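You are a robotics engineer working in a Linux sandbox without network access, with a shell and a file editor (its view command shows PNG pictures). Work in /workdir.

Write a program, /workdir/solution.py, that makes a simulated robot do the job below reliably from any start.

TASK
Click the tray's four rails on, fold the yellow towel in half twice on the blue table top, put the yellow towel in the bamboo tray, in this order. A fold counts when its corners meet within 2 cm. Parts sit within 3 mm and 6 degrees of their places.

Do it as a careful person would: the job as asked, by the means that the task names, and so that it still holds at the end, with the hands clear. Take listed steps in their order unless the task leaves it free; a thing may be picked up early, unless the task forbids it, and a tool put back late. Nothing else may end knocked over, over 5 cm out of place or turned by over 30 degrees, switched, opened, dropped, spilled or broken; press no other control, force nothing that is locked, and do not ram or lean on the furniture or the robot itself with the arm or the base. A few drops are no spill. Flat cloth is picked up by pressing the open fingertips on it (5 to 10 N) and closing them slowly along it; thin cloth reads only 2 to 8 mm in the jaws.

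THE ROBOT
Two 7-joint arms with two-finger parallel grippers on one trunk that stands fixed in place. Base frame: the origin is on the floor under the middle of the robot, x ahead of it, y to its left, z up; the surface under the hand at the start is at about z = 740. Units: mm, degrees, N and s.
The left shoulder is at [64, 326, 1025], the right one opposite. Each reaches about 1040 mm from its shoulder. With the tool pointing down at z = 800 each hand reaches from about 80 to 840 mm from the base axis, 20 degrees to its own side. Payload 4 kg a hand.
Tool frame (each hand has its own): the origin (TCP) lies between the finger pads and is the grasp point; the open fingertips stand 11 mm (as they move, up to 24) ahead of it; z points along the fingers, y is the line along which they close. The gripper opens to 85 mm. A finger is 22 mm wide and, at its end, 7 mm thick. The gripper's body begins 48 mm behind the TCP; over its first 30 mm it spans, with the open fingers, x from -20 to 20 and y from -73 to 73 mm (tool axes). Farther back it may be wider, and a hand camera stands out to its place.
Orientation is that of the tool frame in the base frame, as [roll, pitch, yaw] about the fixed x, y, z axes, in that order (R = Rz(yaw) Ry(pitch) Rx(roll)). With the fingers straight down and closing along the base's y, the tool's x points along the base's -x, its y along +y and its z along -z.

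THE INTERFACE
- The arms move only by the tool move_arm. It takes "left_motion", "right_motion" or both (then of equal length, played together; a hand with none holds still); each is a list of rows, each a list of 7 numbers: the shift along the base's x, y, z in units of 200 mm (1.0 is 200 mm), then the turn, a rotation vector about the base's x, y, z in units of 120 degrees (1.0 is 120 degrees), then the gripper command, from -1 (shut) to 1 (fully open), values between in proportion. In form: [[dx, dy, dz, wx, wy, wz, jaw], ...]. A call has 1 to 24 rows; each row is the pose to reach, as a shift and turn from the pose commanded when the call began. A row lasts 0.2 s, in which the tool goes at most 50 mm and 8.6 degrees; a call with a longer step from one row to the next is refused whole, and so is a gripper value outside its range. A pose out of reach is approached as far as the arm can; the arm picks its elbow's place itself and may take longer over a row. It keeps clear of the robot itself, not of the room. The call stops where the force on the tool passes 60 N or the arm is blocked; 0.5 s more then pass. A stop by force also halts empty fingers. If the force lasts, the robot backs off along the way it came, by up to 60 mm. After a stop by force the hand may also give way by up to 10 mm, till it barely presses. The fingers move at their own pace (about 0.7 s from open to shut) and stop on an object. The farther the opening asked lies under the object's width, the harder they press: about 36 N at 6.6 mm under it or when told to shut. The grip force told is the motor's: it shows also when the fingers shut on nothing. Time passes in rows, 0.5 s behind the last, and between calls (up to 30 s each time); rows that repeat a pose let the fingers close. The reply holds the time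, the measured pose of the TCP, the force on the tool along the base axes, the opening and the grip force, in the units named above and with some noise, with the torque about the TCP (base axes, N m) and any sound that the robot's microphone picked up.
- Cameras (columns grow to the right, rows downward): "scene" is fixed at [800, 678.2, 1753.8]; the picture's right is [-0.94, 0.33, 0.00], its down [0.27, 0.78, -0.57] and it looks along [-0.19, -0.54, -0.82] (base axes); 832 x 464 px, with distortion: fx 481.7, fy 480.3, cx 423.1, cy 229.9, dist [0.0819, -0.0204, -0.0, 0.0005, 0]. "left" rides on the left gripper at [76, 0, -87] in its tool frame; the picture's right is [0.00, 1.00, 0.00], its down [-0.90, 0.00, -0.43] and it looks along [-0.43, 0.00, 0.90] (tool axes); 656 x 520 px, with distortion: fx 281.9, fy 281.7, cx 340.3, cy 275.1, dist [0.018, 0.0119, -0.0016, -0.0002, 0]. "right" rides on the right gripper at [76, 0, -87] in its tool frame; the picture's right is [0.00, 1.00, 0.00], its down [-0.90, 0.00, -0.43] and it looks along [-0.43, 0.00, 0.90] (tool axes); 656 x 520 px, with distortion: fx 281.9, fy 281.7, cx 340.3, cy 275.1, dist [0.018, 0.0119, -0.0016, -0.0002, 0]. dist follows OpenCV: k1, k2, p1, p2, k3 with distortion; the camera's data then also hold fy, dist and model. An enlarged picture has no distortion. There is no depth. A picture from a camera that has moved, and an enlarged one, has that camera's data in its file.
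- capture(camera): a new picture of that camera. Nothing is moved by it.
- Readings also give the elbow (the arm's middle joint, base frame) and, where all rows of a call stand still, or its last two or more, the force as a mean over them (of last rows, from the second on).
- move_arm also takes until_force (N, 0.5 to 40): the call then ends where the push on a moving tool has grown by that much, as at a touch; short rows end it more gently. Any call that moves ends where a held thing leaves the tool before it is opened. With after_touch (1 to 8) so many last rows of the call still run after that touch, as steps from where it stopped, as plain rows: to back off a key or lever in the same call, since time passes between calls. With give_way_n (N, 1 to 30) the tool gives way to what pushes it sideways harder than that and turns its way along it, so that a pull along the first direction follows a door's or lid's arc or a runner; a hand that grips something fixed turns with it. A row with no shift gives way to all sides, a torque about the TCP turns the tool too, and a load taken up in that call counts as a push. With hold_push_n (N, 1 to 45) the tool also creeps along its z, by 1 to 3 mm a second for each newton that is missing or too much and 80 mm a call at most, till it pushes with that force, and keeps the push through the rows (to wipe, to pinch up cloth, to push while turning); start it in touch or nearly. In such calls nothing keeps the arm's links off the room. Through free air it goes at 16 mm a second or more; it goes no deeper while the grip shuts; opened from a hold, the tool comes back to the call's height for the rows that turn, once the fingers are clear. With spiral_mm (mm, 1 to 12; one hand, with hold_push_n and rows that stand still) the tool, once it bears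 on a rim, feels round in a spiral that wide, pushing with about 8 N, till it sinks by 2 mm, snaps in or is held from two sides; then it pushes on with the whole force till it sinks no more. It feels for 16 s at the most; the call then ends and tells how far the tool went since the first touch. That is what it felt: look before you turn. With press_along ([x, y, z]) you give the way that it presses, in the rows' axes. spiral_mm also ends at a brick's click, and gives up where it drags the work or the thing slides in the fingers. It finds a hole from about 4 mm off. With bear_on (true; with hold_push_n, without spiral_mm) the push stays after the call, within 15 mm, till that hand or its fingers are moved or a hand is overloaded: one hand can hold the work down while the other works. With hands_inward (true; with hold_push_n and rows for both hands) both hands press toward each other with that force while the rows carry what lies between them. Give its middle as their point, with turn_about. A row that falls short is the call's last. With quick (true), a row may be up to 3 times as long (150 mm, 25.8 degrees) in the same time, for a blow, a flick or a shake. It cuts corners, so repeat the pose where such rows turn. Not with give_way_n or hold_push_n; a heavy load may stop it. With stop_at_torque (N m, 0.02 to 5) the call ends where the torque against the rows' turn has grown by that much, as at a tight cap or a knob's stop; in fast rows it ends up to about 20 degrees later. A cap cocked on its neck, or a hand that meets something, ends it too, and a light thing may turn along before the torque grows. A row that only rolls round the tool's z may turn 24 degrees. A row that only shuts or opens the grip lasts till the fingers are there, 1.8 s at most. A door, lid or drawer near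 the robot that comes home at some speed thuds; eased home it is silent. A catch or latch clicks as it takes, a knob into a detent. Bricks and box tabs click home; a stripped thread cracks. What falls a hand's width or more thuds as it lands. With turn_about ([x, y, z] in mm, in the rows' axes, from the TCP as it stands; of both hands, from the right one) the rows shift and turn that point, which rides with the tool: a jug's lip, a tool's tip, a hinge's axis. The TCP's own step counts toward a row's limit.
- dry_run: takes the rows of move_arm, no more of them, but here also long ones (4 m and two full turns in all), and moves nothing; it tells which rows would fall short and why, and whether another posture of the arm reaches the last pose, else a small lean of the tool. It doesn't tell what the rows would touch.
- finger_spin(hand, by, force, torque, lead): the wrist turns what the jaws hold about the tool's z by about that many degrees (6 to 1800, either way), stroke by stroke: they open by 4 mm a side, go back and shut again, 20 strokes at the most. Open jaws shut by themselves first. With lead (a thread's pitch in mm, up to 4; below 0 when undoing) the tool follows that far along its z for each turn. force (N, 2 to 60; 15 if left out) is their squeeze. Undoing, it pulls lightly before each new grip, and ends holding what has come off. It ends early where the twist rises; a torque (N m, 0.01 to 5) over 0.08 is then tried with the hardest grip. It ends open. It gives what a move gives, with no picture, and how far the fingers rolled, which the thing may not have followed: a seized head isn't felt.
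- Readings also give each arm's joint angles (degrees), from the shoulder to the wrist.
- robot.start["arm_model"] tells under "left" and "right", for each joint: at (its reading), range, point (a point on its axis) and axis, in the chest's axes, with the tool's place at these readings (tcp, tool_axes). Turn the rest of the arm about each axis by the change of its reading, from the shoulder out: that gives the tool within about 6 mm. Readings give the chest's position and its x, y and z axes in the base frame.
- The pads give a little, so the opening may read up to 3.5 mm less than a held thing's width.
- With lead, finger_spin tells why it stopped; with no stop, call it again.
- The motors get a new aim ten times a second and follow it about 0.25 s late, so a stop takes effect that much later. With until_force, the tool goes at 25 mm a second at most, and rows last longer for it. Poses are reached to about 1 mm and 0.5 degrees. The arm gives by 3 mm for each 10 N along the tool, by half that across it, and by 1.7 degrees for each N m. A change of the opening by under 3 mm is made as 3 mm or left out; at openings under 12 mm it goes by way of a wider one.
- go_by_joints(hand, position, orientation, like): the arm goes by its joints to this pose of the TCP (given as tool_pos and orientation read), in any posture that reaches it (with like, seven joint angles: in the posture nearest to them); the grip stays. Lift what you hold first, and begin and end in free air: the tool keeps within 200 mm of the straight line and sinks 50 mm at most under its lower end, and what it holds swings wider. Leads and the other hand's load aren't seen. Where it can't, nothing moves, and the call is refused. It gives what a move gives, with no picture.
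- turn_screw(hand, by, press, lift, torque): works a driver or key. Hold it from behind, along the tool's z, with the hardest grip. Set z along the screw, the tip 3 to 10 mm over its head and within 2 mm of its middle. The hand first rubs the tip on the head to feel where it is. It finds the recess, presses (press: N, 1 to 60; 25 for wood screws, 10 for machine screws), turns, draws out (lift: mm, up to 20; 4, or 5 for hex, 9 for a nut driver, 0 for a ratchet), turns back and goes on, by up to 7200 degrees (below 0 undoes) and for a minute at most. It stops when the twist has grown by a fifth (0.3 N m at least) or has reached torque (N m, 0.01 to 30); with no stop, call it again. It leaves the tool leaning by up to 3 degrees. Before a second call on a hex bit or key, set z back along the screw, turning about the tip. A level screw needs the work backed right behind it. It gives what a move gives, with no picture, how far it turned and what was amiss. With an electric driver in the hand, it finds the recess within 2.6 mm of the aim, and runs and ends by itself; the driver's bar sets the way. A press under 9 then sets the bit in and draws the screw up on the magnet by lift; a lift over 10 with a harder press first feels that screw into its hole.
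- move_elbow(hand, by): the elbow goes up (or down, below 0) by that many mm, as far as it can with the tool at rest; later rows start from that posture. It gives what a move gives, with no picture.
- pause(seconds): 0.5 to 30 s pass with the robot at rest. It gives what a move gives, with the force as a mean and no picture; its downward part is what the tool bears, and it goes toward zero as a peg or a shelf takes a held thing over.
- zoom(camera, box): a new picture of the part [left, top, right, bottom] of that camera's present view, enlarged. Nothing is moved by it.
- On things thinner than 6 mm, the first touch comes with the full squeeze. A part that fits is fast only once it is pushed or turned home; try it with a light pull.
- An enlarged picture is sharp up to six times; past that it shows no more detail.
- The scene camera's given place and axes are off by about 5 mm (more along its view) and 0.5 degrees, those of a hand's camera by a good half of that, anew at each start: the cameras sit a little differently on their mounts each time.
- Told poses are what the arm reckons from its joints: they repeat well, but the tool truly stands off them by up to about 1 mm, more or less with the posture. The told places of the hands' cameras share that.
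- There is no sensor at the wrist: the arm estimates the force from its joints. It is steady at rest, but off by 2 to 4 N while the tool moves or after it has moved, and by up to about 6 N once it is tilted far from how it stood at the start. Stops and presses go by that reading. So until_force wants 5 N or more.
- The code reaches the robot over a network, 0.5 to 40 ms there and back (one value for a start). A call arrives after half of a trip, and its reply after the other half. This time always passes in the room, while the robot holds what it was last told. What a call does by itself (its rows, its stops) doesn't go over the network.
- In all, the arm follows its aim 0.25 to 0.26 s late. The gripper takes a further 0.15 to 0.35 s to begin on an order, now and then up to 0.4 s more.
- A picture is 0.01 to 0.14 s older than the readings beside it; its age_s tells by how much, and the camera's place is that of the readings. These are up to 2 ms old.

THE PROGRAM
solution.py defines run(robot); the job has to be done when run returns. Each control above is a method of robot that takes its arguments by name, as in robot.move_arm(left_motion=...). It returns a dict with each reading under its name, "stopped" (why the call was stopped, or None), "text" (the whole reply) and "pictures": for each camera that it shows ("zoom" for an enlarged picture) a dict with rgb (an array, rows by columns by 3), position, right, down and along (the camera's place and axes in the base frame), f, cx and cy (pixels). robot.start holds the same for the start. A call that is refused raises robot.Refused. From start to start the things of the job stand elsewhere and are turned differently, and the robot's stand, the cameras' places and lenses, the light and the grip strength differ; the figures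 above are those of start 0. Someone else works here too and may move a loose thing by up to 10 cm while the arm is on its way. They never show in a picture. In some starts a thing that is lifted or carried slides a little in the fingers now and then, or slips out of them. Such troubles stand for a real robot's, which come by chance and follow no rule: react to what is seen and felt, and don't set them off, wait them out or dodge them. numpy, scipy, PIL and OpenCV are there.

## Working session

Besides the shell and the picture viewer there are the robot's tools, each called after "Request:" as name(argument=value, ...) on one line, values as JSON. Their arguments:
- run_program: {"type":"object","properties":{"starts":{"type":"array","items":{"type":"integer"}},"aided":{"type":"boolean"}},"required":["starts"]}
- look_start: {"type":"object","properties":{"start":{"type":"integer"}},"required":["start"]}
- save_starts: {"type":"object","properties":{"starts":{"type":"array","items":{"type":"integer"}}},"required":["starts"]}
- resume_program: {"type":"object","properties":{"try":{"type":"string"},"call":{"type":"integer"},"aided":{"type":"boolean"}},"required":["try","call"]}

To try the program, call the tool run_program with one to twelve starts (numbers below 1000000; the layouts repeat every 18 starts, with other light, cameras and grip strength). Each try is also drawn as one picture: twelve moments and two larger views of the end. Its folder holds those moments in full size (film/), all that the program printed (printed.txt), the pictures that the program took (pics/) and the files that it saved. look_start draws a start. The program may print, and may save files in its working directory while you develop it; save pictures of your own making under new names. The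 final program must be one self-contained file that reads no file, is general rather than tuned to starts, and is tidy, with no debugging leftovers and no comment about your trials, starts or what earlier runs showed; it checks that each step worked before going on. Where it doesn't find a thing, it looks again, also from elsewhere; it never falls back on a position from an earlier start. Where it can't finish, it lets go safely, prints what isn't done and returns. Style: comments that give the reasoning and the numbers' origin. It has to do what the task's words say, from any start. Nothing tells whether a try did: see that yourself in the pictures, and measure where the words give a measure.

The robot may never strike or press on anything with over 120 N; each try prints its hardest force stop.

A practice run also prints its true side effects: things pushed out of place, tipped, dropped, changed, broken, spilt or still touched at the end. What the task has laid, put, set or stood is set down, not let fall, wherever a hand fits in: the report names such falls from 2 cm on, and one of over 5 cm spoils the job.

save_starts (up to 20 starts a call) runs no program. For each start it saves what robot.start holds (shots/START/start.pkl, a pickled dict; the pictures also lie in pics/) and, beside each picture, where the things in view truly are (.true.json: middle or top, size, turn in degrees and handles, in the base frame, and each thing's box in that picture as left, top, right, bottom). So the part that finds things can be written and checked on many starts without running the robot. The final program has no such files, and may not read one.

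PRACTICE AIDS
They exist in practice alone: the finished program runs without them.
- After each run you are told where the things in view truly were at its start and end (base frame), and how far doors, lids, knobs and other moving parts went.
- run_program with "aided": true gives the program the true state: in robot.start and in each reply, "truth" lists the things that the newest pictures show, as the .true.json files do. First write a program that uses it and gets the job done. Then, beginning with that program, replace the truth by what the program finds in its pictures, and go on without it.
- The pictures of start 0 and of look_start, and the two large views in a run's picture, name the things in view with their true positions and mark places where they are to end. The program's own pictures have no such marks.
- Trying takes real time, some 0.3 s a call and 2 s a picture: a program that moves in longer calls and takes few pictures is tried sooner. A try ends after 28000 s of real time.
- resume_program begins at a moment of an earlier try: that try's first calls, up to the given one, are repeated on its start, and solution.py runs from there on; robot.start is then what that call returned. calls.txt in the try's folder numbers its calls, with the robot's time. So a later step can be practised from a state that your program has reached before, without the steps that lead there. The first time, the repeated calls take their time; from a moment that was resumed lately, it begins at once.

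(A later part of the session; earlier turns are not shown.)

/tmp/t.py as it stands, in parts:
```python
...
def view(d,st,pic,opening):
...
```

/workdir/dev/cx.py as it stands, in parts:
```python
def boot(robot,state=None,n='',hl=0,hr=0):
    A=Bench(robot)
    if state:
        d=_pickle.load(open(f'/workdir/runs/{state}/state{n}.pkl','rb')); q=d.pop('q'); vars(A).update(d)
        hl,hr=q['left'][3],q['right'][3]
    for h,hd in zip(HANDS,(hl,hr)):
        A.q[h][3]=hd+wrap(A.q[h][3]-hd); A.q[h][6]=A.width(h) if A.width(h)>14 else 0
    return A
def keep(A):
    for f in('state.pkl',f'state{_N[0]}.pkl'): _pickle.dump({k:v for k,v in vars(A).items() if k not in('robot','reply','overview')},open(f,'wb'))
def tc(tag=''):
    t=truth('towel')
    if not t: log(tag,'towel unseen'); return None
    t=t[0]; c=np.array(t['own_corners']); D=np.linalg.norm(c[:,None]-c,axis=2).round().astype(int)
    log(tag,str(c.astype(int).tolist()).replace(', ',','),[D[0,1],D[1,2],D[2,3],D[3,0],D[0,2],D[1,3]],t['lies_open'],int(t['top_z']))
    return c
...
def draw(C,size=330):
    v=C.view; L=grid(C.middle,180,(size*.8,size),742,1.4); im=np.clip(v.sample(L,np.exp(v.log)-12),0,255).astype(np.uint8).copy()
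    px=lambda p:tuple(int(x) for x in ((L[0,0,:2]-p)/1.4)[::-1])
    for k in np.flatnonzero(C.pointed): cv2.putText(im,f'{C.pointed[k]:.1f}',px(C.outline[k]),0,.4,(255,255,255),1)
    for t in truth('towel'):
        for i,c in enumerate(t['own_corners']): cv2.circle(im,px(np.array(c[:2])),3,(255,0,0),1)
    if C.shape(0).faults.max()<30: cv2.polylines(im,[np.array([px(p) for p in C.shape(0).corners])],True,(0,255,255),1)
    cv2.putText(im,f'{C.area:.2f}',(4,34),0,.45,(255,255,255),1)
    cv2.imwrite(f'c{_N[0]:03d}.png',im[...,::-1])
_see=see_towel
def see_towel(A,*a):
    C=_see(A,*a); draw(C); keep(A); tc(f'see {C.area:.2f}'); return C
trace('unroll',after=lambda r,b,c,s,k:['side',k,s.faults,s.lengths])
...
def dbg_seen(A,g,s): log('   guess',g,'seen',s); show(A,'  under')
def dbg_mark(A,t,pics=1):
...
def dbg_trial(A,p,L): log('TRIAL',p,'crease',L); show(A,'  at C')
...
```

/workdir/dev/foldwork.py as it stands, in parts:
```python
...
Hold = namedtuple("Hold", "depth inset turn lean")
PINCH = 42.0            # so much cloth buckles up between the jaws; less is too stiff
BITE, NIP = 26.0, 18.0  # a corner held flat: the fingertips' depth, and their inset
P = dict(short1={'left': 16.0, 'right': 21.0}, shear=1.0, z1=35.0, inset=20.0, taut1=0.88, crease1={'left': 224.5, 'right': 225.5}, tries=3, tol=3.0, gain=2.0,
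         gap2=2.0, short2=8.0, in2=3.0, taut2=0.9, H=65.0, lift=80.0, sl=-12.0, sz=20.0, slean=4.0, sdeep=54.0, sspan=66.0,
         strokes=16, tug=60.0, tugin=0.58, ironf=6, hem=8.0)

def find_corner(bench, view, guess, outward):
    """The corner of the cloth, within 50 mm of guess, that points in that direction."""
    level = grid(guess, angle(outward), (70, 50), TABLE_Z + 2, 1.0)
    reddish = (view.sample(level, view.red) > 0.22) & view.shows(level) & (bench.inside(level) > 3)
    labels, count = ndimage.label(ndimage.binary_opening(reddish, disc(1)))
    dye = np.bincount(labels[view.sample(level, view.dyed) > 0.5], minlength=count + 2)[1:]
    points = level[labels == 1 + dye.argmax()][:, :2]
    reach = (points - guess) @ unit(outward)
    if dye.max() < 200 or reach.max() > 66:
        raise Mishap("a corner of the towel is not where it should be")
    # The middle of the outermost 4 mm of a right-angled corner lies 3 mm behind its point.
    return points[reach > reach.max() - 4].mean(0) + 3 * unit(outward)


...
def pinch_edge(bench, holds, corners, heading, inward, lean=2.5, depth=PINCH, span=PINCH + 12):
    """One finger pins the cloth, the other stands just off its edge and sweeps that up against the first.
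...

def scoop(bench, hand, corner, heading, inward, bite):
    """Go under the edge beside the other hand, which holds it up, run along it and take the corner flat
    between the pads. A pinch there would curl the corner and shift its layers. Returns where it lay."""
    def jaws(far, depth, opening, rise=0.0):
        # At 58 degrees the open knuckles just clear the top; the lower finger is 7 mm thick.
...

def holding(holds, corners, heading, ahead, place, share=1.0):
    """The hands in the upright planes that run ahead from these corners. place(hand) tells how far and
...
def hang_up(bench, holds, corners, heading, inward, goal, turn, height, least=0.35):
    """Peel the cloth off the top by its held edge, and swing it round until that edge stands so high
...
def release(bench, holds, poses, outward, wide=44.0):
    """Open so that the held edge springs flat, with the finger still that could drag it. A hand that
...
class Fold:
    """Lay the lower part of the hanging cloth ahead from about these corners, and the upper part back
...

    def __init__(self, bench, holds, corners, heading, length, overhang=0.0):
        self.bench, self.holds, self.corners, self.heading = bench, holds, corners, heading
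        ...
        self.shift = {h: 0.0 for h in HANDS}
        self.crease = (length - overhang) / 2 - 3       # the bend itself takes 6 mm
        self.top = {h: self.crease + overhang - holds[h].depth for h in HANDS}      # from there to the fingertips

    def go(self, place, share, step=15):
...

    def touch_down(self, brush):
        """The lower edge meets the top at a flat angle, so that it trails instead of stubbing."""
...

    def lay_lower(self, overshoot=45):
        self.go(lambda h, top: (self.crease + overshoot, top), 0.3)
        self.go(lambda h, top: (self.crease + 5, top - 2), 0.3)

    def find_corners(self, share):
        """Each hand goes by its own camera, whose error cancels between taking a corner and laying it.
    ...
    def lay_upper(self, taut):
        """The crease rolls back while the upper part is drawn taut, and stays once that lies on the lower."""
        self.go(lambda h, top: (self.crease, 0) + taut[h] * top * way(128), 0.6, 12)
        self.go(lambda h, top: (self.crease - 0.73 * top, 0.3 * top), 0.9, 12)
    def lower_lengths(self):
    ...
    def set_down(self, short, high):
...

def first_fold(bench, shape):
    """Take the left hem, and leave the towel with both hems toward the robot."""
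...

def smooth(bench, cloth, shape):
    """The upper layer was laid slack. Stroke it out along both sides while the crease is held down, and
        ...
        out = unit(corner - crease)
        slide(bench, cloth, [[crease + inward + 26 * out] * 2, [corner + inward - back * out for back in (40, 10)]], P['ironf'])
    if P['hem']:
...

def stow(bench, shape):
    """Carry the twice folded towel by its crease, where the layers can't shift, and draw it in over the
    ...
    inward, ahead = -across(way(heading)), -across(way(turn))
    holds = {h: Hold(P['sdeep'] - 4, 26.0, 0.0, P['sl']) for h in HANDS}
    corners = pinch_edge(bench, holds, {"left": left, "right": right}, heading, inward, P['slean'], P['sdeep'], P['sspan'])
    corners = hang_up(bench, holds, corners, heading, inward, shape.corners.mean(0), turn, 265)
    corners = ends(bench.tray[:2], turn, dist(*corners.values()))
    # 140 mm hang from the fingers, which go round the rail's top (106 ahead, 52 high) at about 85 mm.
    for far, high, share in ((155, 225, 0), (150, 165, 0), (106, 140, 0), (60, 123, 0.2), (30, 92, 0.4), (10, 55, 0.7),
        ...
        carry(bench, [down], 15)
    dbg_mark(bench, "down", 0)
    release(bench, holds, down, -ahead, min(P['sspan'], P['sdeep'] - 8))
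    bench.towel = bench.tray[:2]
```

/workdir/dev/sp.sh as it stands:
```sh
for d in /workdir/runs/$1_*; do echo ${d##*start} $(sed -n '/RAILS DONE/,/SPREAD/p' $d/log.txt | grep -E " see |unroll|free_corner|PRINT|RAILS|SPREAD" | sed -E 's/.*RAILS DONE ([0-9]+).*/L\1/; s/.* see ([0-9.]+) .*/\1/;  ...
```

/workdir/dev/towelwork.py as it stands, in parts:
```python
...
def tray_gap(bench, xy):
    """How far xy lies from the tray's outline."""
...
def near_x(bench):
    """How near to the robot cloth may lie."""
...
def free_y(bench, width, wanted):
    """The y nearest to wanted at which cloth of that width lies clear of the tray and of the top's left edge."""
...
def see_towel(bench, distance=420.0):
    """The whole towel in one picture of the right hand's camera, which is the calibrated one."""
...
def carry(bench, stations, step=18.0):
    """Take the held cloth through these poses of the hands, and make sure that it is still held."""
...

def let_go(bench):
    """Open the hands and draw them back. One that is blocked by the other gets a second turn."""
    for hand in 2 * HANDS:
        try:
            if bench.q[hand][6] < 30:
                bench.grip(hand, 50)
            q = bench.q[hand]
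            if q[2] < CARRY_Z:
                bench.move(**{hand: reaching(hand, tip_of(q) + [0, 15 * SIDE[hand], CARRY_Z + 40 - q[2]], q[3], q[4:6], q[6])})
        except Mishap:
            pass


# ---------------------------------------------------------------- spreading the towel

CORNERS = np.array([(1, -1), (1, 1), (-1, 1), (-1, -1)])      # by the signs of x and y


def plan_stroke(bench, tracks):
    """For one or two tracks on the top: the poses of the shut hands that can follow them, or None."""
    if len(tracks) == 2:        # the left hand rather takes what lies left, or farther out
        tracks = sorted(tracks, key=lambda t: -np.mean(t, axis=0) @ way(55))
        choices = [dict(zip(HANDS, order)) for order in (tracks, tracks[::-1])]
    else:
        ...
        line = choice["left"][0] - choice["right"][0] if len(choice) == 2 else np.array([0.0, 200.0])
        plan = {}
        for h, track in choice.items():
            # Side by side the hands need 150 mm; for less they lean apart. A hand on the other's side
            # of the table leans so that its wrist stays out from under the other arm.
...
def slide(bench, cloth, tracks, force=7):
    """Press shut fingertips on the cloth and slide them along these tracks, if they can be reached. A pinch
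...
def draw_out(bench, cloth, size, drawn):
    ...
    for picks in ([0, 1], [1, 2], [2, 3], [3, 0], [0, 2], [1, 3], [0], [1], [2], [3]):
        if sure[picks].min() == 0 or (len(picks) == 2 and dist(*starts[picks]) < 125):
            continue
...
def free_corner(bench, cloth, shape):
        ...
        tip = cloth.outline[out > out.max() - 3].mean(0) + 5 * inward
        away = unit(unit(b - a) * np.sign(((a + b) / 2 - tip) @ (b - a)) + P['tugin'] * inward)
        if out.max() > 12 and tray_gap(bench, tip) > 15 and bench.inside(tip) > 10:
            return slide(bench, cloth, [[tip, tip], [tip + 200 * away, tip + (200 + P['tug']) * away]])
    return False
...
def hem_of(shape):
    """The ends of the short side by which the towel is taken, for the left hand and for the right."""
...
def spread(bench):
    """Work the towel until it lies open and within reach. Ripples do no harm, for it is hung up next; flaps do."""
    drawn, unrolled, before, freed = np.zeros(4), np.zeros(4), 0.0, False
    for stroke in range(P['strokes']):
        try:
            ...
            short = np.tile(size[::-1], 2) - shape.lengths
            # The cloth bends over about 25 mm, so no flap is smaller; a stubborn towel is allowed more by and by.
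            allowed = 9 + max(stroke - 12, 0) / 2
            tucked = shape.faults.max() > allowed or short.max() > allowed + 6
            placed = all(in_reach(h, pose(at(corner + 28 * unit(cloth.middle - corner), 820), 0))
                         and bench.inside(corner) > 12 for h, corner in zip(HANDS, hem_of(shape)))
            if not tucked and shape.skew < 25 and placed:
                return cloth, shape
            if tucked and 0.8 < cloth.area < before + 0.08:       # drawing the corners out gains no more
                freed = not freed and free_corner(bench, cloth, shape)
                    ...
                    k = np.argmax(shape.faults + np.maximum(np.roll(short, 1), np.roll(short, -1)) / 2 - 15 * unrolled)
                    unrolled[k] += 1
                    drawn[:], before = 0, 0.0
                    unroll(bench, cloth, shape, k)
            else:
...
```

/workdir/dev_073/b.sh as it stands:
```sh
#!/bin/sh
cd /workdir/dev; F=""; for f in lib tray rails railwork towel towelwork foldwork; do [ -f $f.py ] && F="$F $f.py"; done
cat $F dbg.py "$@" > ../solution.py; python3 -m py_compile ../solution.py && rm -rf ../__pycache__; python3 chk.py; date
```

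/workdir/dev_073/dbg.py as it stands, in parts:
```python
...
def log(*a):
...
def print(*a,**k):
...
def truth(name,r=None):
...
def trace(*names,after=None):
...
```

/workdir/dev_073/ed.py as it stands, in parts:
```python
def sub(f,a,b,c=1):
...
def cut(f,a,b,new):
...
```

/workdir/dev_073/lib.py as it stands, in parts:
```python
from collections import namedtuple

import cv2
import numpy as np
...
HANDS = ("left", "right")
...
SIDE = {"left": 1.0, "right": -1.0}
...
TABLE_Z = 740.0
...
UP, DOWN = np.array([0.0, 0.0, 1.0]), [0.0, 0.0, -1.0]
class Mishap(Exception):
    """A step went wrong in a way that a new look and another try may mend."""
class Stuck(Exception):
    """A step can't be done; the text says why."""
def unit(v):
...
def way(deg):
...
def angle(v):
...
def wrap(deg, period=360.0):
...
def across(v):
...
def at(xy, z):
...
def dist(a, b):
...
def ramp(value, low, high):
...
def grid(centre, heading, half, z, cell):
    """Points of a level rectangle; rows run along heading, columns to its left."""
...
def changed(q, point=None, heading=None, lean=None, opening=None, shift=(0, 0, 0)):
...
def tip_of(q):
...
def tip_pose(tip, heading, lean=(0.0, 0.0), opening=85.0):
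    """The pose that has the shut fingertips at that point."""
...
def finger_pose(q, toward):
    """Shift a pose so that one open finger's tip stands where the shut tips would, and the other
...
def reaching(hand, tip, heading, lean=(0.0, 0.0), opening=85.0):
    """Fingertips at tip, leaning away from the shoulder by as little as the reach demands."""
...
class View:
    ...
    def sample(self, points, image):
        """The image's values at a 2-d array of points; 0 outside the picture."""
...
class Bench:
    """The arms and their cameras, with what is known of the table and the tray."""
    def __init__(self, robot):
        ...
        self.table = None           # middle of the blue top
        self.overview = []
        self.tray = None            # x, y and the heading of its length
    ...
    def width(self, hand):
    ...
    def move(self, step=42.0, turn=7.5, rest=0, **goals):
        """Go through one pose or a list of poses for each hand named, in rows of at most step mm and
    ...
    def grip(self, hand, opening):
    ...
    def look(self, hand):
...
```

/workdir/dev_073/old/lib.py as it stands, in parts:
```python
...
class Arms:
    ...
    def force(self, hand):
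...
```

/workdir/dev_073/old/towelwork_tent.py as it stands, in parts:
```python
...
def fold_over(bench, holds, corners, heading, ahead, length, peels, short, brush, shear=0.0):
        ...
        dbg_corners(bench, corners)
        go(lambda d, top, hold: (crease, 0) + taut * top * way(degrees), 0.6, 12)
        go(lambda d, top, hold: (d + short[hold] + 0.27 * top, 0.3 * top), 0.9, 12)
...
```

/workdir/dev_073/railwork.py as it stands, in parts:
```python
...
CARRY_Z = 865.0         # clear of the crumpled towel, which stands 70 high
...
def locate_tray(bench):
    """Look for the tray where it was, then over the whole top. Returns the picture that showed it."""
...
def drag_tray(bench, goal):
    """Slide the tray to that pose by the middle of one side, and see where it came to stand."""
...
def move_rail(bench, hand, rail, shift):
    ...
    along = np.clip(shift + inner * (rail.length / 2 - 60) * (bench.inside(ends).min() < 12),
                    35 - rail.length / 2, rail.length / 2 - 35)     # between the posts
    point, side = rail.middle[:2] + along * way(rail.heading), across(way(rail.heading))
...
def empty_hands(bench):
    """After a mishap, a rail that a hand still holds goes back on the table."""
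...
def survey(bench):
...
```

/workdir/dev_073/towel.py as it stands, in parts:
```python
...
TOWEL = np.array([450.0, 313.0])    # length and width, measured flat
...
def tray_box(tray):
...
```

```bash
cd /workdir; for r in 072_start115 072_start120 073_start132 073_start134; do echo == $r; grep -E "STOP.*limit" runs/$r/log.txt | head -3 | while read l; do echo "$l" | cut -c1-175| sed 's/the force on the tool passed its limit//; s/(the readings are from after the stop)//'; n=$(echo "$l" | sed 's/^\[\([0-9]*\) .*/\1/'); grep -B2 -E "^$n " runs/$r/joints.txt | cut -c1-200; done; done; ls -la --time-style=full-iso dev_071 dev_073 | grep -E "lib.py|towelwork"; diff dev_073/lib.py dev/lib.py
```

```text
== 072_start115
[234 314s]   STOP stopped in row 14 (left hand):  at 60 N  None
232 move_arm 312 [685, 69, 772] [25, 66, 7, 46, -7, 69, -29] [411, 175, 1196] [715, -109, 771] [22, 69, 11, 39, -10, 73, -4] [428, -190, 1174]
233 move_arm 314 [685, 68, 766] [25, 66, 7, 46, -7, 68, -29] [412, 174, 1194] [717, -109, 766] [22, 70, 11, 39, -11, 72, -4] [429, -190, 1171]
234 move_arm 317 [711, 206, 766] [13, 64, 6, 51, -6, 65, -18] [430, 251, 1209] [718, -164, 767] [17, 66, 10, 46, -10, 68, 1] [430, -220, 1192]
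== 072_start120
[285 389s]   STOP stopped in row 12 (left hand):  at 68 N  (hand on the other arm) None
278 move_arm 388 [400, 420, 1020] [3, 8, 21, 104, -3, 69, 19] [119, 333, 1441] [495, 99, 1070] [48, 46, 12, 32, -8, 103, -42] [269, -106, 1313]
281 move_arm 389 [400, 400, 1021] [5, 7, 19, 104, -2, 69, 14] [114, 331, 1442] [484, 81, 1137] [47, 40, 12, 33, -8, 104, -41] [247, -136, 1348]
285 move_arm 392 [511, 115, 922] [17, 31, -7, 90, -3, 57, 56] [265, 272, 1387] [426, 14, 988] [44, 23, 5, 90, -7, 59, -6] [181, -221, 1413]
[295 399s]   STOP stopped in row 13 (right hand):  at 60 N  None
289 move_arm 396 [513, 122, 923] [18, 31, -6, 89, -2, 58, 54] [266, 269, 1387] [426, -129, 988] [34, 18, 8, 96, -3, 66, 6] [171, -262, 1425]
291 move_arm 399 [399, 419, 1020] [0, 7, 17, 104, -2, 69, 18] [116, 336, 1442] [498, 100, 1069] [48, 47, 11, 31, -8, 103, -41] [272, -107, 1312]
295 move_arm 403 [528, 88, 925] [19, 32, -9, 86, 1, 56, 53] [275, 262, 1380] [408, 36, 947] [45, 29, 2, 87, -7, 61, -4] [208, -191, 1394]
[308 411s]   STOP stopped in row 12 (left hand):  at 66 N  (hand on the other arm) None
301 move_arm 410 [400, 419, 1020] [-2, 8, 14, 104, -2, 69, 17] [116, 338, 1442] [498, 100, 1069] [48, 47, 12, 31, -9, 103, -41] [272, -106, 1311]
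304 move_arm 411 [400, 400, 1020] [0, 7, 13, 104, -2, 69, 15] [115, 336, 1442] [484, 79, 1138] [47, 40, 12, 32, -8, 105, -40] [247, -136, 1348]
308 move_arm 414 [514, 119, 922] [13, 31, -12, 90, 0, 56, 53] [270, 288, 1387] [421, 18, 987] [44, 23, 3, 90, -5, 59, -7] [182, -220, 1412]
== 073_start132
[590 813s]   STOP stopped in row 8 (right hand):  at 62 N  (hand on the other arm) None
584 move_arm 810 [400, 249, 849] [8, 24, -7, 120, 5, 37, -19] [227, 313, 1411] [400, -178, 848] [18, 26, -9, 116, 6, 39, -29] [236, -280, 1404]
586 move_arm 813 [400, 400, 1020] [-14, 7, -2, 104, 0, 69, 11] [111, 348, 1442] [531, 6, 1071] [32, 40, -8, 45, 5, 96, -38] [289, -192, 1350]
590 move_arm 817 [561, 236, 909] [-14, 36, -32, 89, 12, 55, -66] [297, 398, 1366] [488, 139, 926] [38, 48, -20, 59, 13, 70, -13] [309, -145, 1309]
== 073_start134
[352 479s]   STOP stopped in row 9 (right hand):  at 64 N  (hand on the other arm) None
346 move_arm 475 [459, 200, 860] [0, 31, -26, 107, 18, 46, 54] [277, 337, 1386] [464, -170, 860] [6, 32, -22, 104, 15, 47, 55] [281, -311, 1383]
348 move_arm 479 [400, 400, 1020] [-17, 7, -6, 104, 1, 69, 11] [110, 350, 1442] [424, 40, 1069] [43, 29, -4, 63, 2, 87, -46] [212, -193, 1392]
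352 move_arm 482 [514, 268, 906] [-18, 30, -29, 100, 8, 50, -65] [255, 401, 1391] [444, 176, 923] [44, 48, -15, 59, 7, 70, -11] [288, -121, 1310]
[410 547s]   STOP stopped in row 10 (right hand):  at 60 N  (hand on the other arm) None
403 move_arm 546 [399, 401, 1020] [-11, 7, 1, 104, 0, 69, 12] [112, 346, 1442] [479, 38, 1070] [41, 36, 0, 52, 0, 92, -41] [247, -172, 1367]
406 move_arm 547 [401, 399, 1021] [-11, 7, 1, 104, 0, 69, 12] [112, 346, 1442] [577, 17, 1133] [34, 42, 1, 28, -1, 102, -33] [298, -176, 1336]
410 move_arm 550 [649, 211, 892] [5, 57, -9, 45, 2, 89, -8] [411, 302, 1255] [622, 148, 904] [53, 53, 12, 56, 12, 53, -59] [267, -64, 1277]
-rw-r--r-- 1 agent agent 18646 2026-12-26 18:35:52.518338823 +0000 lib.py
-rw-r--r-- 1 agent agent  9530 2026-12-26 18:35:52.518415113 +0000 towelwork.py
-rw-r--r-- 1 agent agent 18646 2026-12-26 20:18:28.547438885 +0000 lib.py
-rw-r--r-- 1 agent agent 11595 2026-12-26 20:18:28.547543395 +0000 towelwork.py
```

```bash
cd /workdir; rm -rf dev_074; cp -r dev dev_074; cat > /tmp/e.py <<'E'
exec(open('/workdir/dev/ed.py').read())
F='/workdir/dev/foldwork.py'; T='/workdir/dev/towelwork.py'
cut(F,"P = dict(short1","def find_corner",'''SLANT = 65.0            # the held edge's heading in the second fold: at 90 the right wrist meets its stop


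''')
sub(F,'''    dye = np.bincount(labels[view.sample(level, view.dyed) > 0.5], minlength=count + 2)[1:]
''','''    # Seen at a flat angle against the window the dye is pale, but still yellower than bamboo.
    dye = np.bincount(labels[view.sample(level, view.yellow - view.red) > 0.24], minlength=count + 2)[1:]
''')
cut(F,"def scoop","def holding",'''def scoop(bench, corner, heading, inward):
    """The right hand goes under the edge beside the left, which holds it up, runs along it and takes the
    corner flat between the pads. A pinch there would curl the corner and shift its layers. Returns where it lay."""
    def jaws(far, depth, opening, rise=0.0):
        # At 58 degrees the open knuckles just clear the top; the lower finger is 7 mm thick.
        tip = at(corner + far * along + depth * inward, TABLE_Z + 7 + rise)
        return finger_pose(tip_pose(tip, heading - 180, 58 * inward, opening), inward)

    along = way(heading)
    # The edge may sag to the top within 90 mm of the left hand; at 58 it hangs clear.
    entry = (tip_of(bench.q["left"])[:2] - corner) @ along - 58
    high = 150 * (bench.q["right"][2] > 850)
    bench.move(right=[jaws(entry - 32, -35, 70, high), jaws(entry - 32, -22, 70)])
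    seen = find_corner(bench, bench.look("right"), corner + 15 * along, -along - inward)
    dbg_seen(bench, corner, seen)
    bench.move(right=jaws(entry, -22, 70))
    bench.move(right=jaws(entry, BITE + 6, 70), step=8)
    dbg_mark(bench, "entered")
    # The lift has swung the corner outward, by 8 mm as a rule; the finger pushes half of that back.
    corner = seen - inward * ((seen - corner) @ inward - 8) / 2
    bench.move(right=jaws(NIP, BITE, 50), step=8)
    bench.move(right=[jaws(NIP, BITE, w) for w in (40, 30, 22, 14, 6, 0)], rest=2)
    dbg_mark(bench, "scooped", 0)
    return corner


def take_side(bench, corner, crease, inward, holds):
    """Take a side of the folded towel: the left hand pinches it near the crease, where the layers can't
    shift, and lifts it; the right hand scoops the loose end. Two layers laid flat read 2.2 to 2.5 mm."""
    along, pinch = unit(crease - corner), {"left": holds["left"]}
    crease = pinch_edge(bench, pinch, {"left": crease - 8 * along}, angle(along), inward)["left"]
    down = bench.q["left"].copy()
    for rise, least, most in ((72, 2.0, 2.75), (90, 1.4, 6.0)):
        carry(bench, [{"left": changed(down, shift=at(-rise / 9 * along, rise))}], 12)
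        held = scoop(bench, corner, angle(along), inward)
        if least < bench.width("right") < most:
            return {"left": crease, "right": held}
        q = finger_pose(changed(bench.q["right"], opening=50), inward)
        bench.move(right=[q, changed(q, shift=at(-65 * inward, 0))], step=10)
    release(bench, pinch, {"left": changed(down, shift=8 * UP)}, -inward)
    raise Mishap("the fingers did not get the corner")


''')
cut(F,"    def touch_down","    def lay_lower",'''    def touch_down(self, brush, share):
        """The lower edge meets the top at a flat angle, so that it trails instead of stubbing. A corner
        that stubs all the same leaves a pleat and lies 40 mm askew, twice what is usual: then begin anew."""
        hung = self.corners
        for attempt in range(4):
            if attempt:
                self.corners = hung
                self.bench.move(**self.go(lambda h, top: (-brush, self.crease + top + 40), 0.35), rest=8)
            self.go(lambda h, top: (40 - brush, self.crease + top + 8), 0.35)
            self.go(lambda h, top: (80, self.crease + top - 19), 0.35)
            self.lay_lower()
            try:
                self.find_corners(share)
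            except Mishap:
                continue
            if abs((self.corners["left"] - self.corners["right"]) @ self.ahead) < 27 + 6 * attempt:
                return
        raise Mishap("the towel does not lie down smoothly")

''')
sub(F,'''    def lay_lower(self, overshoot=45):
        self.go(lambda h, top: (self.crease + overshoot, top), 0.3)
''','''    def lay_lower(self):
        """Going 45 mm beyond the crease draws the lower part taut."""
        self.go(lambda h, top: (self.crease + 45, top), 0.3)
''')
sub(F,'''    def __init__(self, bench, holds, corners, heading, length, overhang=0.0):''','''    def __init__(self, bench, holds, corners, heading, length):''')
sub(F,"(length - overhang) / 2 - 3 ","length / 2 - 3 ")
sub(F,"self.crease + overhang - holds","self.crease - holds")
sub(F,"taut[h] * top","taut * top")
cut(F,"def first_fold","def smooth",'''def first_fold(bench, left, right):
    """Take the hem between these corners, and leave the towel with both hems toward the robot."""
    heading = angle(left - right)
    inward = -across(way(heading))
    holds = {h: Hold(PINCH - 4, 20.0, 0.0, 0.0) for h in HANDS}
    corners = pinch_edge(bench, holds, {"left": left, "right": right}, heading, inward)
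    # The right hand needs 160 mm beside the tray for the second fold.
    middle, ahead = np.array([near_x(bench) + 35, free_y(bench, TOWEL[1] + 130, 60) + 65]), way(0)
    bench.towel = middle + ahead * TOWEL[0] / 4
    corners = hang_up(bench, holds, corners, heading, inward, middle - 40 * ahead, 90, TOWEL[0] + 30)
    fold = Fold(bench, holds, {h: corners[h] + 40 * ahead for h in HANDS}, 90, TOWEL[0])
    fold.touch_down(40, 0.5)
    # The crease must lie half the length from the lower corners on both sides. A tauter upper part rolls
    # it back, and 2 mm of sideways pull turn it by 1 mm.
    taut, shift = 0.88, 0.0
    for attempt in range(3):
        if attempt:
            fold.go(lambda h, top: (fold.crease - 0.45 * top, 0.7 * top), 0.6)
            fold.shift = {h: 0.0 for h in HANDS}
            fold.lay_lower()
            fold.find_corners(0.5)
        fold.shift = {h: shift for h in HANDS}
        fold.lay_upper(taut)
        errors = {h: length - TOWEL[0] / 2 for h, length in fold.lower_lengths().items()}
        dbg_trial(bench, (taut, shift), list(errors.values()))
        if max(map(abs, errors.values())) <= 3:
            break
        taut = np.clip(taut + (errors["left"] + errors["right"]) / 2 / fold.top["left"], 0.75, 1.0)
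        shift = np.clip(shift - (errors["left"] - errors["right"]) / 2, -20, 20)
    # Set down short, the hem springs out flat as it is let go; laid to its full length it would curl under.
    fold.shift = {h: 6.0 for h in HANDS}
    release(bench, holds, fold.set_down({"left": 16, "right": 21}, {h: 35 for h in HANDS}), -ahead)


def second_fold(bench, shape):
    """Take the right side, and leave the towel with its corners away from the robot."""
    corner, crease = shape.side(3)
    heading = angle(crease - corner)
    inward, ahead = across(way(heading)), across(way(SLANT))
    holds = {"left": Hold(36.0, 26.0, 0.0, -5.0), "right": Hold(BITE, NIP + 7, -180.0, 58.0)}
    corners = take_side(bench, corner, crease, inward, holds)
    middle = np.array([near_x(bench) + 210, free_y(bench, 480, 30)])
    bench.towel = middle + ahead * TOWEL[1] / 4
    corners = hang_up(bench, holds, corners, heading, inward, middle - 90 * ahead, SLANT, TOWEL[1] + 30)
    fold = Fold(bench, holds, {h: corners[h] + 90 * ahead for h in HANDS}, SLANT, TOWEL[1])
    fold.touch_down(90, 0.0)
    fold.shift = {"left": 5.0, "right": 3.0}
    fold.lay_upper(0.9)
    dbg_trial(bench, 0.9, list(fold.lower_lengths().values()))
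    # The finger that is drawn out from under the corner takes it 8 mm along.
    release(bench, holds, fold.set_down({"left": 0, "right": 8}, {"left": 10, "right": 14}), -ahead)


''')
cut(F,"        slide(bench, cloth, [[crease + inward","def stow",'''        slide(bench, cloth, [[crease + inward + 26 * out] * 2, [corner + inward - back * out for back in (40, 10)]], 6)
    slide(bench, cloth, [[corner - 20 * out - side * inset * hem for inset in (26, 18)]
                         for corner, side in ((near_left, 1), (near_right, -1))], 6)


def reopen(bench, cloth, shape):
    """Push the upper hem of a poor fold back by 90 mm, so that the lower one can be taken alone."""
    left, right = shape.side(2)
    ahead = -across(unit(left - right))
    slide(bench, cloth, [[corner + 45 * unit(other - corner) + depth * ahead for depth in (45, 135)]
                         for corner, other in ((left, right), (right, left))])


''')
sub(F,"Hold(P['sdeep'] - 4, 26.0, 0.0, P['sl'])","Hold(50.0, 26.0, 0.0, -12.0)")
sub(F,"P['slean'], P['sdeep'], P['sspan'])","lean=4, depth=54, span=66)")
sub(F,"    corners = pinch_edge(bench, holds, {\"left\": left, \"right\": right}, heading, inward, lean=4","    # Four layers need a deeper pinch to buckle up.\n    corners = pinch_edge(bench, holds, {\"left\": left, \"right\": right}, heading, inward, lean=4")
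cut(F,"    # 140 mm hang","    dbg_mark(bench, \"down\", 0)",'''    # 130 mm hang from the fingers, which go round the rail's top (106 ahead, 52 high) at about 85 mm.
    for far, high, share in ((167, 225, 0), (162, 165, 0), (118, 140, 0), (72, 123, 0.2), (42, 92, 0.4), (22, 55, 0.7),
                             (7, 28, 1), (-28, 20, 1)):
        down = holding(holds, corners, turn, ahead, lambda h: (far, high), share)
        carry(bench, [down], 15)
''')
sub(F,"release(bench, holds, down, -ahead, min(P['sspan'], P['sdeep'] - 8))","release(bench, holds, down, -ahead, 46)")
sub(T,"P['tugin']","0.58"); sub(T,"(200 + P['tug'])","260")
sub(T,'''        plan = {}
        for h, track in choice.items():
''','''        # The hands need more room the farther one reaches across, and the forearms must not cross.
        reach = max(-SIDE[h] * track[0][1] for h, track in choice.items())
        if np.linalg.norm(line) < 125 + 30 * ramp(reach, 20, 140) or line[1] < 50 - abs(line[0]) / 2:
            continue
        plan = {}
        for h, track in choice.items():
''')
sub(T,"        if sure[picks].min() == 0 or (len(picks) == 2 and dist(*starts[picks]) < 125):","        if sure[picks].min() == 0:")
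cut(T,"def let_go","# ---------------------------------------------------------------- spreading",'''def let_go(bench):
    """Lay down what still hangs from the hands, open them and draw them back. One that is blocked by
    the other gets a second turn."""
    for hand in 2 * HANDS:
        try:
            laden = {h: q for h, q in bench.q.items() if q[6] < 5 and bench.width(h) > 0.7 and q[2] > CARRY_Z}
            if laden:       # on a slant, so that the cloth trails out
                x, _, z = min(laden.values(), key=lambda q: q[2])[:3]
                shift = (z - 825) * np.array([0.6 * np.sign(near_x(bench) + 160 - x), 0, -1])
                bench.move(**{h: reaching(h, tip_of(q) + shift, q[3], q[4:6], 0) for h, q in laden.items()}, step=20)
        except Mishap:
            pass
        try:
            if bench.q[hand][6] < 30:
                bench.grip(hand, 50)
            q = bench.q[hand]
            if q[2] < CARRY_Z:
                bench.move(**{hand: reaching(hand, tip_of(q) + [0, 15 * SIDE[hand], CARRY_Z + 40 - q[2]], q[3], q[4:6], q[6])})
        except Mishap:
            pass


''')
sub(T,'''    """Work the towel until it lies open and within reach. Ripples do no harm, for it is hung up next; flaps do."""
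    drawn, unrolled, before, freed = np.zeros(4), np.zeros(4), 0.0, False
    for stroke in range(P['strokes']):''','''    """Work the towel until it lies open and within reach, and return the hem to take it by. Ripples do no
    harm, for it is hung up next; flaps do."""
    drawn, unrolled, before, freed, allowed = np.zeros(4), np.zeros(4), 0.0, False, 9.0
    for _ in range(40):''')
sub(T,'''            # The cloth bends over about 25 mm, so no flap is smaller; a stubborn towel is allowed more by and by.
            allowed = 9 + max(stroke - 12, 0) / 2
            tucked = shape.faults.max() > allowed or short.max() > allowed + 6
''','''            tucked = shape.faults.max() > allowed or short.max() > 15
''')
sub(T,"                return cloth, shape\n","                return hem_of(shape)\n")
sub(T,'''                    unrolled[k] += 1
''','''                    unrolled[k] += 1
                    allowed += 3 * (cloth.area > 0.97 and short.max() < 15)     # a small dog-ear may have to stay
''')
open('/workdir/dev/main.py','w').write('''

# ---------------------------------------------------------------- the job

ONCE = np.array([317.0, 224.0, 316.0, 224.0])       # the sides of the outline of a true first fold
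TWICE = np.array([158.0, 234.0, 166.0, 226.0])      # and of a true second fold


def misfit(shape, sides, weights=1.0):
    """By about how much the corners of a fold miss each other, as far as its outline tells."""
    return max((np.abs(shape.lengths - sides) * weights).max(), shape.faults.max())


def fold_towel(bench):
    """Look how the towel lies, do the step that follows from that, and look again."""
    folds, smoothed, refolds = 0, False, 0
    for _ in range(16):
        try:
            if not folds:
                if tray_box(bench.tray)[:, 1].max() > -225:     # the open towel needs the middle of the top
                    locate_tray(bench)
                    drag_tray(bench, np.array([min(bench.tray[0], 600), -345, bench.tray[2] - wrap(bench.tray[2], 180)]))
                first_fold(bench, *spread(bench))
                folds, smoothed = 1, False
            cloth = see_towel(bench, 360)
            shape = cloth.shape(0)
            dbg_fold(bench, cloth, folds, smoothed)
            # A layer that falls short lengthens the outline by only half as much.
            missed = misfit(shape, ONCE, [1, 2, 1, 2])
            if folds == 2 and misfit(cloth.shape(SLANT), TWICE) < 30:
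                return
            if missed > 80:
                folds = 0
            elif not smoothed and missed < 40:
                smoothed = True
                smooth(bench, cloth, shape)
            elif missed > 14 + 4 * refolds:
                refolds, smoothed = refolds + 1, False
                reopen(bench, cloth, shape)
                first_fold(bench, *shape.side(2))
            else:
                folds, smoothed = 2, False
                second_fold(bench, shape)
        except Mishap as mishap:
            print("Trying again, because", mishap)
            let_go(bench)
    raise Stuck("its corners would not meet")


def put_in_tray(bench):
    """The tray is first drawn to where both hands reach across it."""
    place = (max(bench.table[0] - 184, 450), -290)
    for _ in range(4):
        try:
            locate_tray(bench)
            drag_tray(bench, np.array([*place, bench.tray[2] + wrap(90 - bench.tray[2], 180)]))
            stow(bench, see_towel(bench, 300).shape(80))
        except Mishap as mishap:
            print("Trying again, because", mishap)
            let_go(bench)
        cloth = see_towel(bench, 300)
        dbg_stowed(bench, cloth)
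        gaps = tray_gap(bench, cloth.outline)
        if gaps.max() < 5:
            return
        if gaps.min() < 1:      # a pinch would meet the rails
            raise Stuck("the towel hangs over a rail")
    raise Stuck("the towel could not be carried")


def run(robot):
    bench = Bench(robot)
    steps = [("click the four rails on", click_rails_on), ("fold the towel twice", fold_towel),
             ("put the towel in the tray", put_in_tray)]
    try:
        survey(bench)
        while steps:
            steps[0][1](bench)
            del steps[0]
        print("The rails are on, and the folded towel lies in the tray.")
    except (Mishap, Stuck) as trouble:
        print(f"Stopped, because {trouble}. Not done:", "; ".join(name for name, _ in steps))
        with suppress(Mishap):
            empty_hands(bench)
        let_go(bench)
''')
sub('/workdir/dev/lib.py',"from collections import namedtuple\n","from collections import namedtuple\nfrom contextlib import suppress\n")
E
python3 /tmp/e.py; grep -n "P\[" dev/foldwork.py dev/towelwork.py; cat dev/chk.py; cat dev/ed.py; grep -n "TRAY_HALF\|RAIL_TOP\|FLOOR_Z" dev/tray.py | head -5
```

```text
dev/foldwork.py:83:    for attempt, rise in enumerate((P['lift'], 25)):
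dev/foldwork.py:199:    holds = {h: Hold(38.0, P['inset'], 0.0, 0.0) for h in HANDS}
dev/foldwork.py:206:    taut, shift = P['taut1'], 0.0
dev/foldwork.py:207:    for attempt in range(P['tries']):
dev/foldwork.py:215:        errors = {h: length - P['crease1'][h] for h, length in fold.lower_lengths().items()}
dev/foldwork.py:217:        if max(map(abs, errors.values())) <= P['tol']:
dev/foldwork.py:220:        shift = np.clip(shift - (errors["left"] - errors["right"]) / P['gain'], -30, 30)
dev/foldwork.py:221:    fold.shift = {h: P['shear'] for h in HANDS}
dev/foldwork.py:222:    release(bench, holds, fold.set_down(P['short1'], {h: P['z1'] for h in HANDS}), -ahead)
dev/foldwork.py:229:    heading, turn = angle(crease - corner), P['H']
dev/foldwork.py:239:    fold.shift = {'right': P['in2'], 'left': P['in2'] + P['gap2']}
dev/foldwork.py:240:    fold.lay_upper({h: P['taut2'] for h in HANDS})
dev/foldwork.py:241:    dbg_trial(bench, P['taut2'], list(fold.lower_lengths().values()))
dev/foldwork.py:242:    release(bench, holds, fold.set_down({"left": 0, "right": P['short2']}, {"left": 10, "right": 14}), -ahead)
dev/foldwork.py:253:        slide(bench, cloth, [[crease + inward + 26 * out] * 2, [corner + inward - back * out for back in (40, 10)]], P['ironf'])
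dev/foldwork.py:254:    if P['hem']:
dev/foldwork.py:255:        slide(bench, cloth, [[corner - 20 * out - side * inset * hem for inset in (26, 26 - P['hem'])]
dev/foldwork.py:256:                             for corner, side in ((near_left, 1), (near_right, -1))], P['ironf'])
dev/foldwork.py:265:    holds = {h: Hold(P['sdeep'] - 4, 26.0, 0.0, P['sl']) for h in HANDS}
dev/foldwork.py:266:    corners = pinch_edge(bench, holds, {"left": left, "right": right}, heading, inward, P['slean'], P['sdeep'], P['sspan'])
dev/foldwork.py:271:                             (-5, 28, 1), (-40, P['sz'], 1)):
dev/foldwork.py:275:    release(bench, holds, down, -ahead, min(P['sspan'], P['sdeep'] - 8))
dev/towelwork.py:167:        away = unit(unit(b - a) * np.sign(((a + b) / 2 - tip) @ (b - a)) + P['tugin'] * inward)
dev/towelwork.py:169:            return slide(bench, cloth, [[tip, tip], [tip + 200 * away, tip + (200 + P['tug']) * away]])
dev/towelwork.py:191:    for stroke in range(P['strokes']):
import dis,builtins,sys
src=open('/workdir/solution.py').read(); code=compile(src,'s','exec')
def walk(c):
    yield c
    for k in c.co_consts:
        if hasattr(k,'co_code'): yield from walk(k)
st={i.argval for c in walk(code) for i in dis.get_instructions(c) if i.opname in('STORE_NAME','STORE_GLOBAL')}
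for c in walk(code):
    for i in dis.get_instructions(c):
        if i.opname in('LOAD_GLOBAL','LOAD_NAME') and i.argval not in st and not hasattr(builtins,i.argval) and i.argval!='__name__': print('UNDEFINED',i.argval,c.co_name)
import re
if 'P = dict(' in src:
    d=src[src.index('P = dict('):]; d=d[:d.index('\n\n')]; keys=set(re.findall(r'(\w+)=',d))
    for k in set(re.findall(r"\bP\['(\w+)'\]",src))-keys: print('NO KEY',k)
def sub(f,a,b,c=1):
    f='/workdir/dev/'+f; s=open(f).read(); assert a in s,(f,a); open(f,'w').write(s.replace(a,b) if c==0 else s.replace(a,b,c))
def cut(f,a,b,new):
    f='/workdir/dev/'+f; s=open(f).read(); i=s.index(a); j=s.index(b,i) if b else len(s); open(f,'w').write(s[:i]+new+s[j:])
5:TRAY_HALF = np.array([150.0, 113.0])     # outer half length and half width
7:FLOOR_Z, RIM_Z, RAIL_TOP = 748.0, 766.0, 792.0
14:    return tray[:2] + out * (TRAY_HALF[k % 2] - RIM / 2), out, (SHORT, LONG)[k % 2]
25:    length, width = np.round(2 * TRAY_HALF / cell).astype(int)
46:        base = tray[:2] + out * TRAY_HALF[k % 2]Traceback (most recent call last):
  File "/tmp/e.py", line 3, in <module>
    cut(F,"P = dict(short1","def find_corner",'''SLANT = 65.0            # the held edge's heading in the second fold: at 90 the right wrist meets its stop
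    ~~~^^^^^^^^^^^^^^^^^^^^^^^^^^^^^^^^^^^^^^^^^^^^^^^^^^^^^^^^^^^^^^^^^^^^^^^^^^^^^^^^^^^^^^^^^^^^^^^^^^^^^^^^^^^^^^^^^^^^^^^^^^^^^^^^^^^^^^^^^^^^^^^^^^^^
    
    
    
    
    ''')
    ^^^^
  File "<string>", line 4, in cut
FileNotFoundError: [Errno 2] No such file or directory: '/workdir/dev//workdir/dev/foldwork.py'
```

```bash
cd /workdir; sed -i "s#F='/workdir/dev/foldwork.py'; T='/workdir/dev/towelwork.py'#F='foldwork.py'; T='towelwork.py'#; s#sub('/workdir/dev/lib.py'#sub('lib.py'#; s/jaws(entry, BITE + 6, 70)/jaws(entry, PINCH, 70)/" /tmp/e.py; python3 /tmp/e.py; grep -n "P\[" dev/foldwork.py dev/towelwork.py
cat > dev/hooks.py <<'E'


def keep(A):
    _pickle.dump({k:v for k,v in vars(A).items() if k not in('robot','reply','overview')},open(f'state{_N[0]}.pkl','wb'))
def boot(robot,state=None,n='',hl=0,hr=0):
    A=Bench(robot)
    if state:
        d=_pickle.load(open(f'/workdir/runs/{state}/state{n}.pkl','rb')); q=d.pop('q'); vars(A).update(d)
        hl,hr=q['left'][3],q['right'][3]
    for h,hd in zip(HANDS,(hl,hr)):
        A.q[h][3]=hd+wrap(A.q[h][3]-hd); A.q[h][6]=A.width(h) if A.width(h)>14 else 0
    return A
def tc(tag=''):
    t=truth('towel')
    if not t: log(tag,'towel unseen'); return None
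    t=t[0]; c=np.array(t['own_corners']); D=np.linalg.norm(c[:,None]-c,axis=2).round().astype(int)
    log(tag,str(c.astype(int).tolist()).replace(', ',','),[D[0,1],D[1,2],D[2,3],D[3,0],D[0,2],D[1,3]],t['lies_open'],int(t['top_z']))
    return c
def draw(C,size=330):
    v=C.view; L=grid(C.middle,180,(size*.8,size),742,1.4); im=np.clip(v.sample(L,np.exp(v.log)-12),0,255).astype(np.uint8).copy()
    px=lambda p:tuple(int(x) for x in ((L[0,0,:2]-p)/1.4)[::-1])
    for k in np.flatnonzero(C.pointed): cv2.putText(im,f'{C.pointed[k]:.1f}',px(C.outline[k]),0,.4,(255,255,255),1)
    for t in truth('towel'):
        for i,c in enumerate(t['own_corners']): cv2.circle(im,px(np.array(c[:2])),3,(255,0,0),1)
    if C.shape(0).faults.max()<30: cv2.polylines(im,[np.array([px(p) for p in C.shape(0).corners])],True,(0,255,255),1)
    cv2.putText(im,f'{C.area:.2f}',(4,34),0,.45,(255,255,255),1)
    cv2.imwrite(f'c{_N[0]:03d}.png',im[...,::-1])
_see=see_towel; _C=[None]
def see_towel(A,*a):
    C=_see(A,*a); draw(C); keep(A); tc(f'see {C.area:.2f}'); _C[0]=C; return C
trace('unroll',after=lambda r,b,c,s,k:['side',k,s.faults,s.lengths])
trace('free_corner',after=lambda r,b,c,s:[s.faults,s.lengths])
trace('reopen')
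_fmt0=_fmt
def _fmt(x): return '' if isinstance(x,Cloth) else _fmt0(x)
def show(A,tag):
    if 'truth' not in A.robot.start: return log(tag,'w',A.width('left'),A.width('right'))
    A.robot.capture(camera='scene'); t=truth('towel'); c=np.array(t[0]['own_corners']) if t else np.zeros((4,3))
    D=np.linalg.norm(c[:,None]-c,axis=2).round().astype(int)
    log(tag,str((c-[0,0,740]).round().astype(int).tolist()).replace(', ',','),[D[0,1],D[1,2],D[2,3],D[3,0],D[0,2],D[1,3]],'w',A.width('left'),A.width('right'),'tips',str([(tip_of(A.q[h])-[0,0,740]).round().astype(int).tolist() for h in HANDS]).replace(', ',','),'top',t and int(t[0]['top_z']-740)); return c
def dbg_corners(A,C): log('   corners',list(C.values()))
def dbg_seen(A,g,s): log('   guess',g,'seen',s); show(A,'  under')
def dbg_mark(A,t,pics=1):
    if t!='slid': show(A,'  '+t)
    if t=='entered': A.robot.capture(camera='right')
def dbg_trial(A,p,L): log('TRIAL',p,'crease',L); show(A,'  at C')
def dbg_fold(A,C,folds,smoothed):
    S=C.shape(SLANT if folds==2 else 0)
    log('FOLD2' if folds==2 else 'IRON1' if smoothed else 'FOLD1',S.lengths,S.faults,S.skew,'misfit',misfit(S,TWICE) if folds==2 else misfit(S,ONCE,[1,2,1,2]))
def dbg_stowed(A,C):
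    S=C.shape(0); log('STOWED',S.lengths,S.faults,S.corners.mean(0),A.tray,'gap',tray_gap(A,C.outline).max())
_carry=carry
def carry(b,st,step=18.):
    _carry(b,st,step)
    if len(st)>1: show(b,'  carried')
_pe=pinch_edge
def pinch_edge(b,*a,**k):
    r=_pe(b,*a,**k); show(b,'  pinched'); log('   corners',list(r.values())); return r
_sp=spread
def spread(A):
    r=_sp(A); S=_C[0].shape(0); log('SPREAD',S.lengths,S.faults,S.skew); return r
_cr=click_rails_on
def click_rails_on(A): _cr(A); log('RAILS DONE',0,{}); keep(A)
_run=run
def run(robot):
    try: _run(robot)
    except Exception: log('FAILED',_tb.format_exc()[-700:]); raise
E
cat > dev/force.py <<'E'
_mf=misfit; _F=[0]
_rails=click_rails_on
def click_rails_on(A):
    t=truth('bamboo',A.robot.start); _rails(A)
    _F[0]=any(dist(t[0]['centre'][:2],p)<3 for p in FORCE) if t else 0
_sm=smooth
def smooth(b,c,s):
    if _F[0]:
        _F[0]=0; reopen(b,c,s); show(b,'  reopened'); first_fold(b,*s.side(2)); c=see_towel(b,360); s=c.shape(0); dbg_fold(b,c,1,False)
    _sm(b,c,s)
E
python3 - <<'E'
import pickle,numpy as np
L=pickle.load(open('/workdir/dev/layouts.pkl','rb'))
open('/workdir/dev/force.py','a').write('FORCE=%s\n'%[[round(float(x)) for x in L[k][1]] for k in (11,16,2)])
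print({k:(np.round(v[1]).tolist(),round(v[2])) for k,v in L.items()})
E
sed -i 's/foldwork; do/foldwork main; do/' dev/b.sh; cd dev; ./b.sh hooks.py force.py; cat an4.py sp.sh
```

```text
{0: ([610.0, -247.0], 133), 1: ([571.0, -422.0], -16), 2: ([657.0, -403.0], -31), 3: ([583.0, -395.0], -64), 4: ([512.0, -312.0], 3), 5: ([506.0, -350.0], 103), 6: ([626.0, -293.0], -28), 7: ([660.0, -311.0], 83), 8: ([572.0, -396.0], -126), 9: ([503.0, -351.0], 10), 10: ([428.0, -419.0], 112), 11: ([520.0, -415.0], -2), 12: ([557.0, -399.0], 103), 13: ([532.0, -330.0], -119), 14: ([529.0, -338.0], 18), 15: ([524.0, -246.0], 92), 16: ([559.0, -289.0], -170), 17: ([598.0, -316.0], 92)}
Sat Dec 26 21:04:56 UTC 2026
import re,sys,glob,json,numpy as np
np.set_printoptions(precision=0,suppress=True)
C=lambda l:np.array(json.loads(re.search(r'\[\[.*?\]\]',l).group(0)),float)
fr=lambda a:np.array([[np.cos(np.radians(a)),np.sin(np.radians(a))],[-np.sin(np.radians(a)),np.cos(np.radians(a))]])
S=lambda v:'(%3d %3d)'%tuple(np.round(v))
mx=lambda c:np.linalg.norm(c[:,None]-c,axis=2).max()
for d in sorted(glob.glob(f'/workdir/runs/{sys.argv[1]}_*')):
    L=open(d+'/log.txt').read().split('\n'); out=d.split('_')[-1]+' '; order=None; tr=[]
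    for i,l in enumerate(L):
        if 'RAILS DONE' in l: out+=l.split('DONE')[1][:60]
        if 'SPREAD' in l: tr=[]; out+='\n  '+l[l.index(' '):][:80]
        if 'TRIAL (' in l: tr.append(l.split('TRIAL')[1].replace('crease','')); held=C(L[i+1])[:,2]
        if 'MISHAP' in l or 'PRINT' in l and 'RAILS DONE' in ''.join(L[:i]): out+='\n  ! '+l[-90:]
        if 'FAILED' in l: out+='\n  FAILED '+[x for x in L if x.strip()][-1][-90:]
        try:
            if 'FOLD1' in l:
                c=C(L[i-1]); o=np.argsort(c[:,1]); order=[*sorted(o[:2],key=lambda k:held[k]),*sorted(o[2:],key=lambda k:held[k])]; c=c[order]
                out+='\n  F1'+''.join(tr)+'\n     P1 %s P2 %s'%(S((c[1]-c[0])[:2]),S((c[3]-c[2])[:2]))+l.split('FOLD1')[1]
            if 'IRON1' in l:
                c=C(L[i-1])[order]; out+='\n  ir P1 %s P2 %s'%(S((c[1]-c[0])[:2]),S((c[3]-c[2])[:2]))+l.split('IRON1')[1]+' top '+[x for x in L[:i] if ' see ' in x][-2][-4:]+L[i-1][-4:]
            if ('pinched' in l or 'scooped' in l) and order: out+=' w'+l.split(' w ')[1].split(' tips')[0]
            for tag,a in (('TAUT2',65),('SHIFTED',90),('FOLD2',65),('CYCLE',65),('STOWED',90)):
                if tag in l:
                    c=C(L[i-1])[order]; r=(c-c[2])[:,:2]@fr(a).T
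                    out+='\n  %-6s MAX %2d  P2t %s P1t %s P1b %s '%(tag,round(mx(c)),S(r[3]),S(r[1]),S(r[0]))+l.split(tag)[1].split('[[')[0][:56]
        except Exception as e: out+='\n  ?'+tag
    print(out)
for d in /workdir/runs/$1_*; do echo ${d##*start} $(sed -n '/RAILS DONE/,/SPREAD/p' $d/log.txt | grep -E " see |unroll|free_corner|PRINT|RAILS|SPREAD" | sed -E 's/.*RAILS DONE ([0-9]+).*/L\1/; s/.* see ([0-9.]+) .*/\1/; s/.*< unroll.* side ([0-9]).*/U\1/; s/.*< free_corner True.*/T/; s/.*< free_corner False.*//; s/.*PRINT.*/!/; s/.*SPREAD.*/S/' | tr '\n' ' '); done
```

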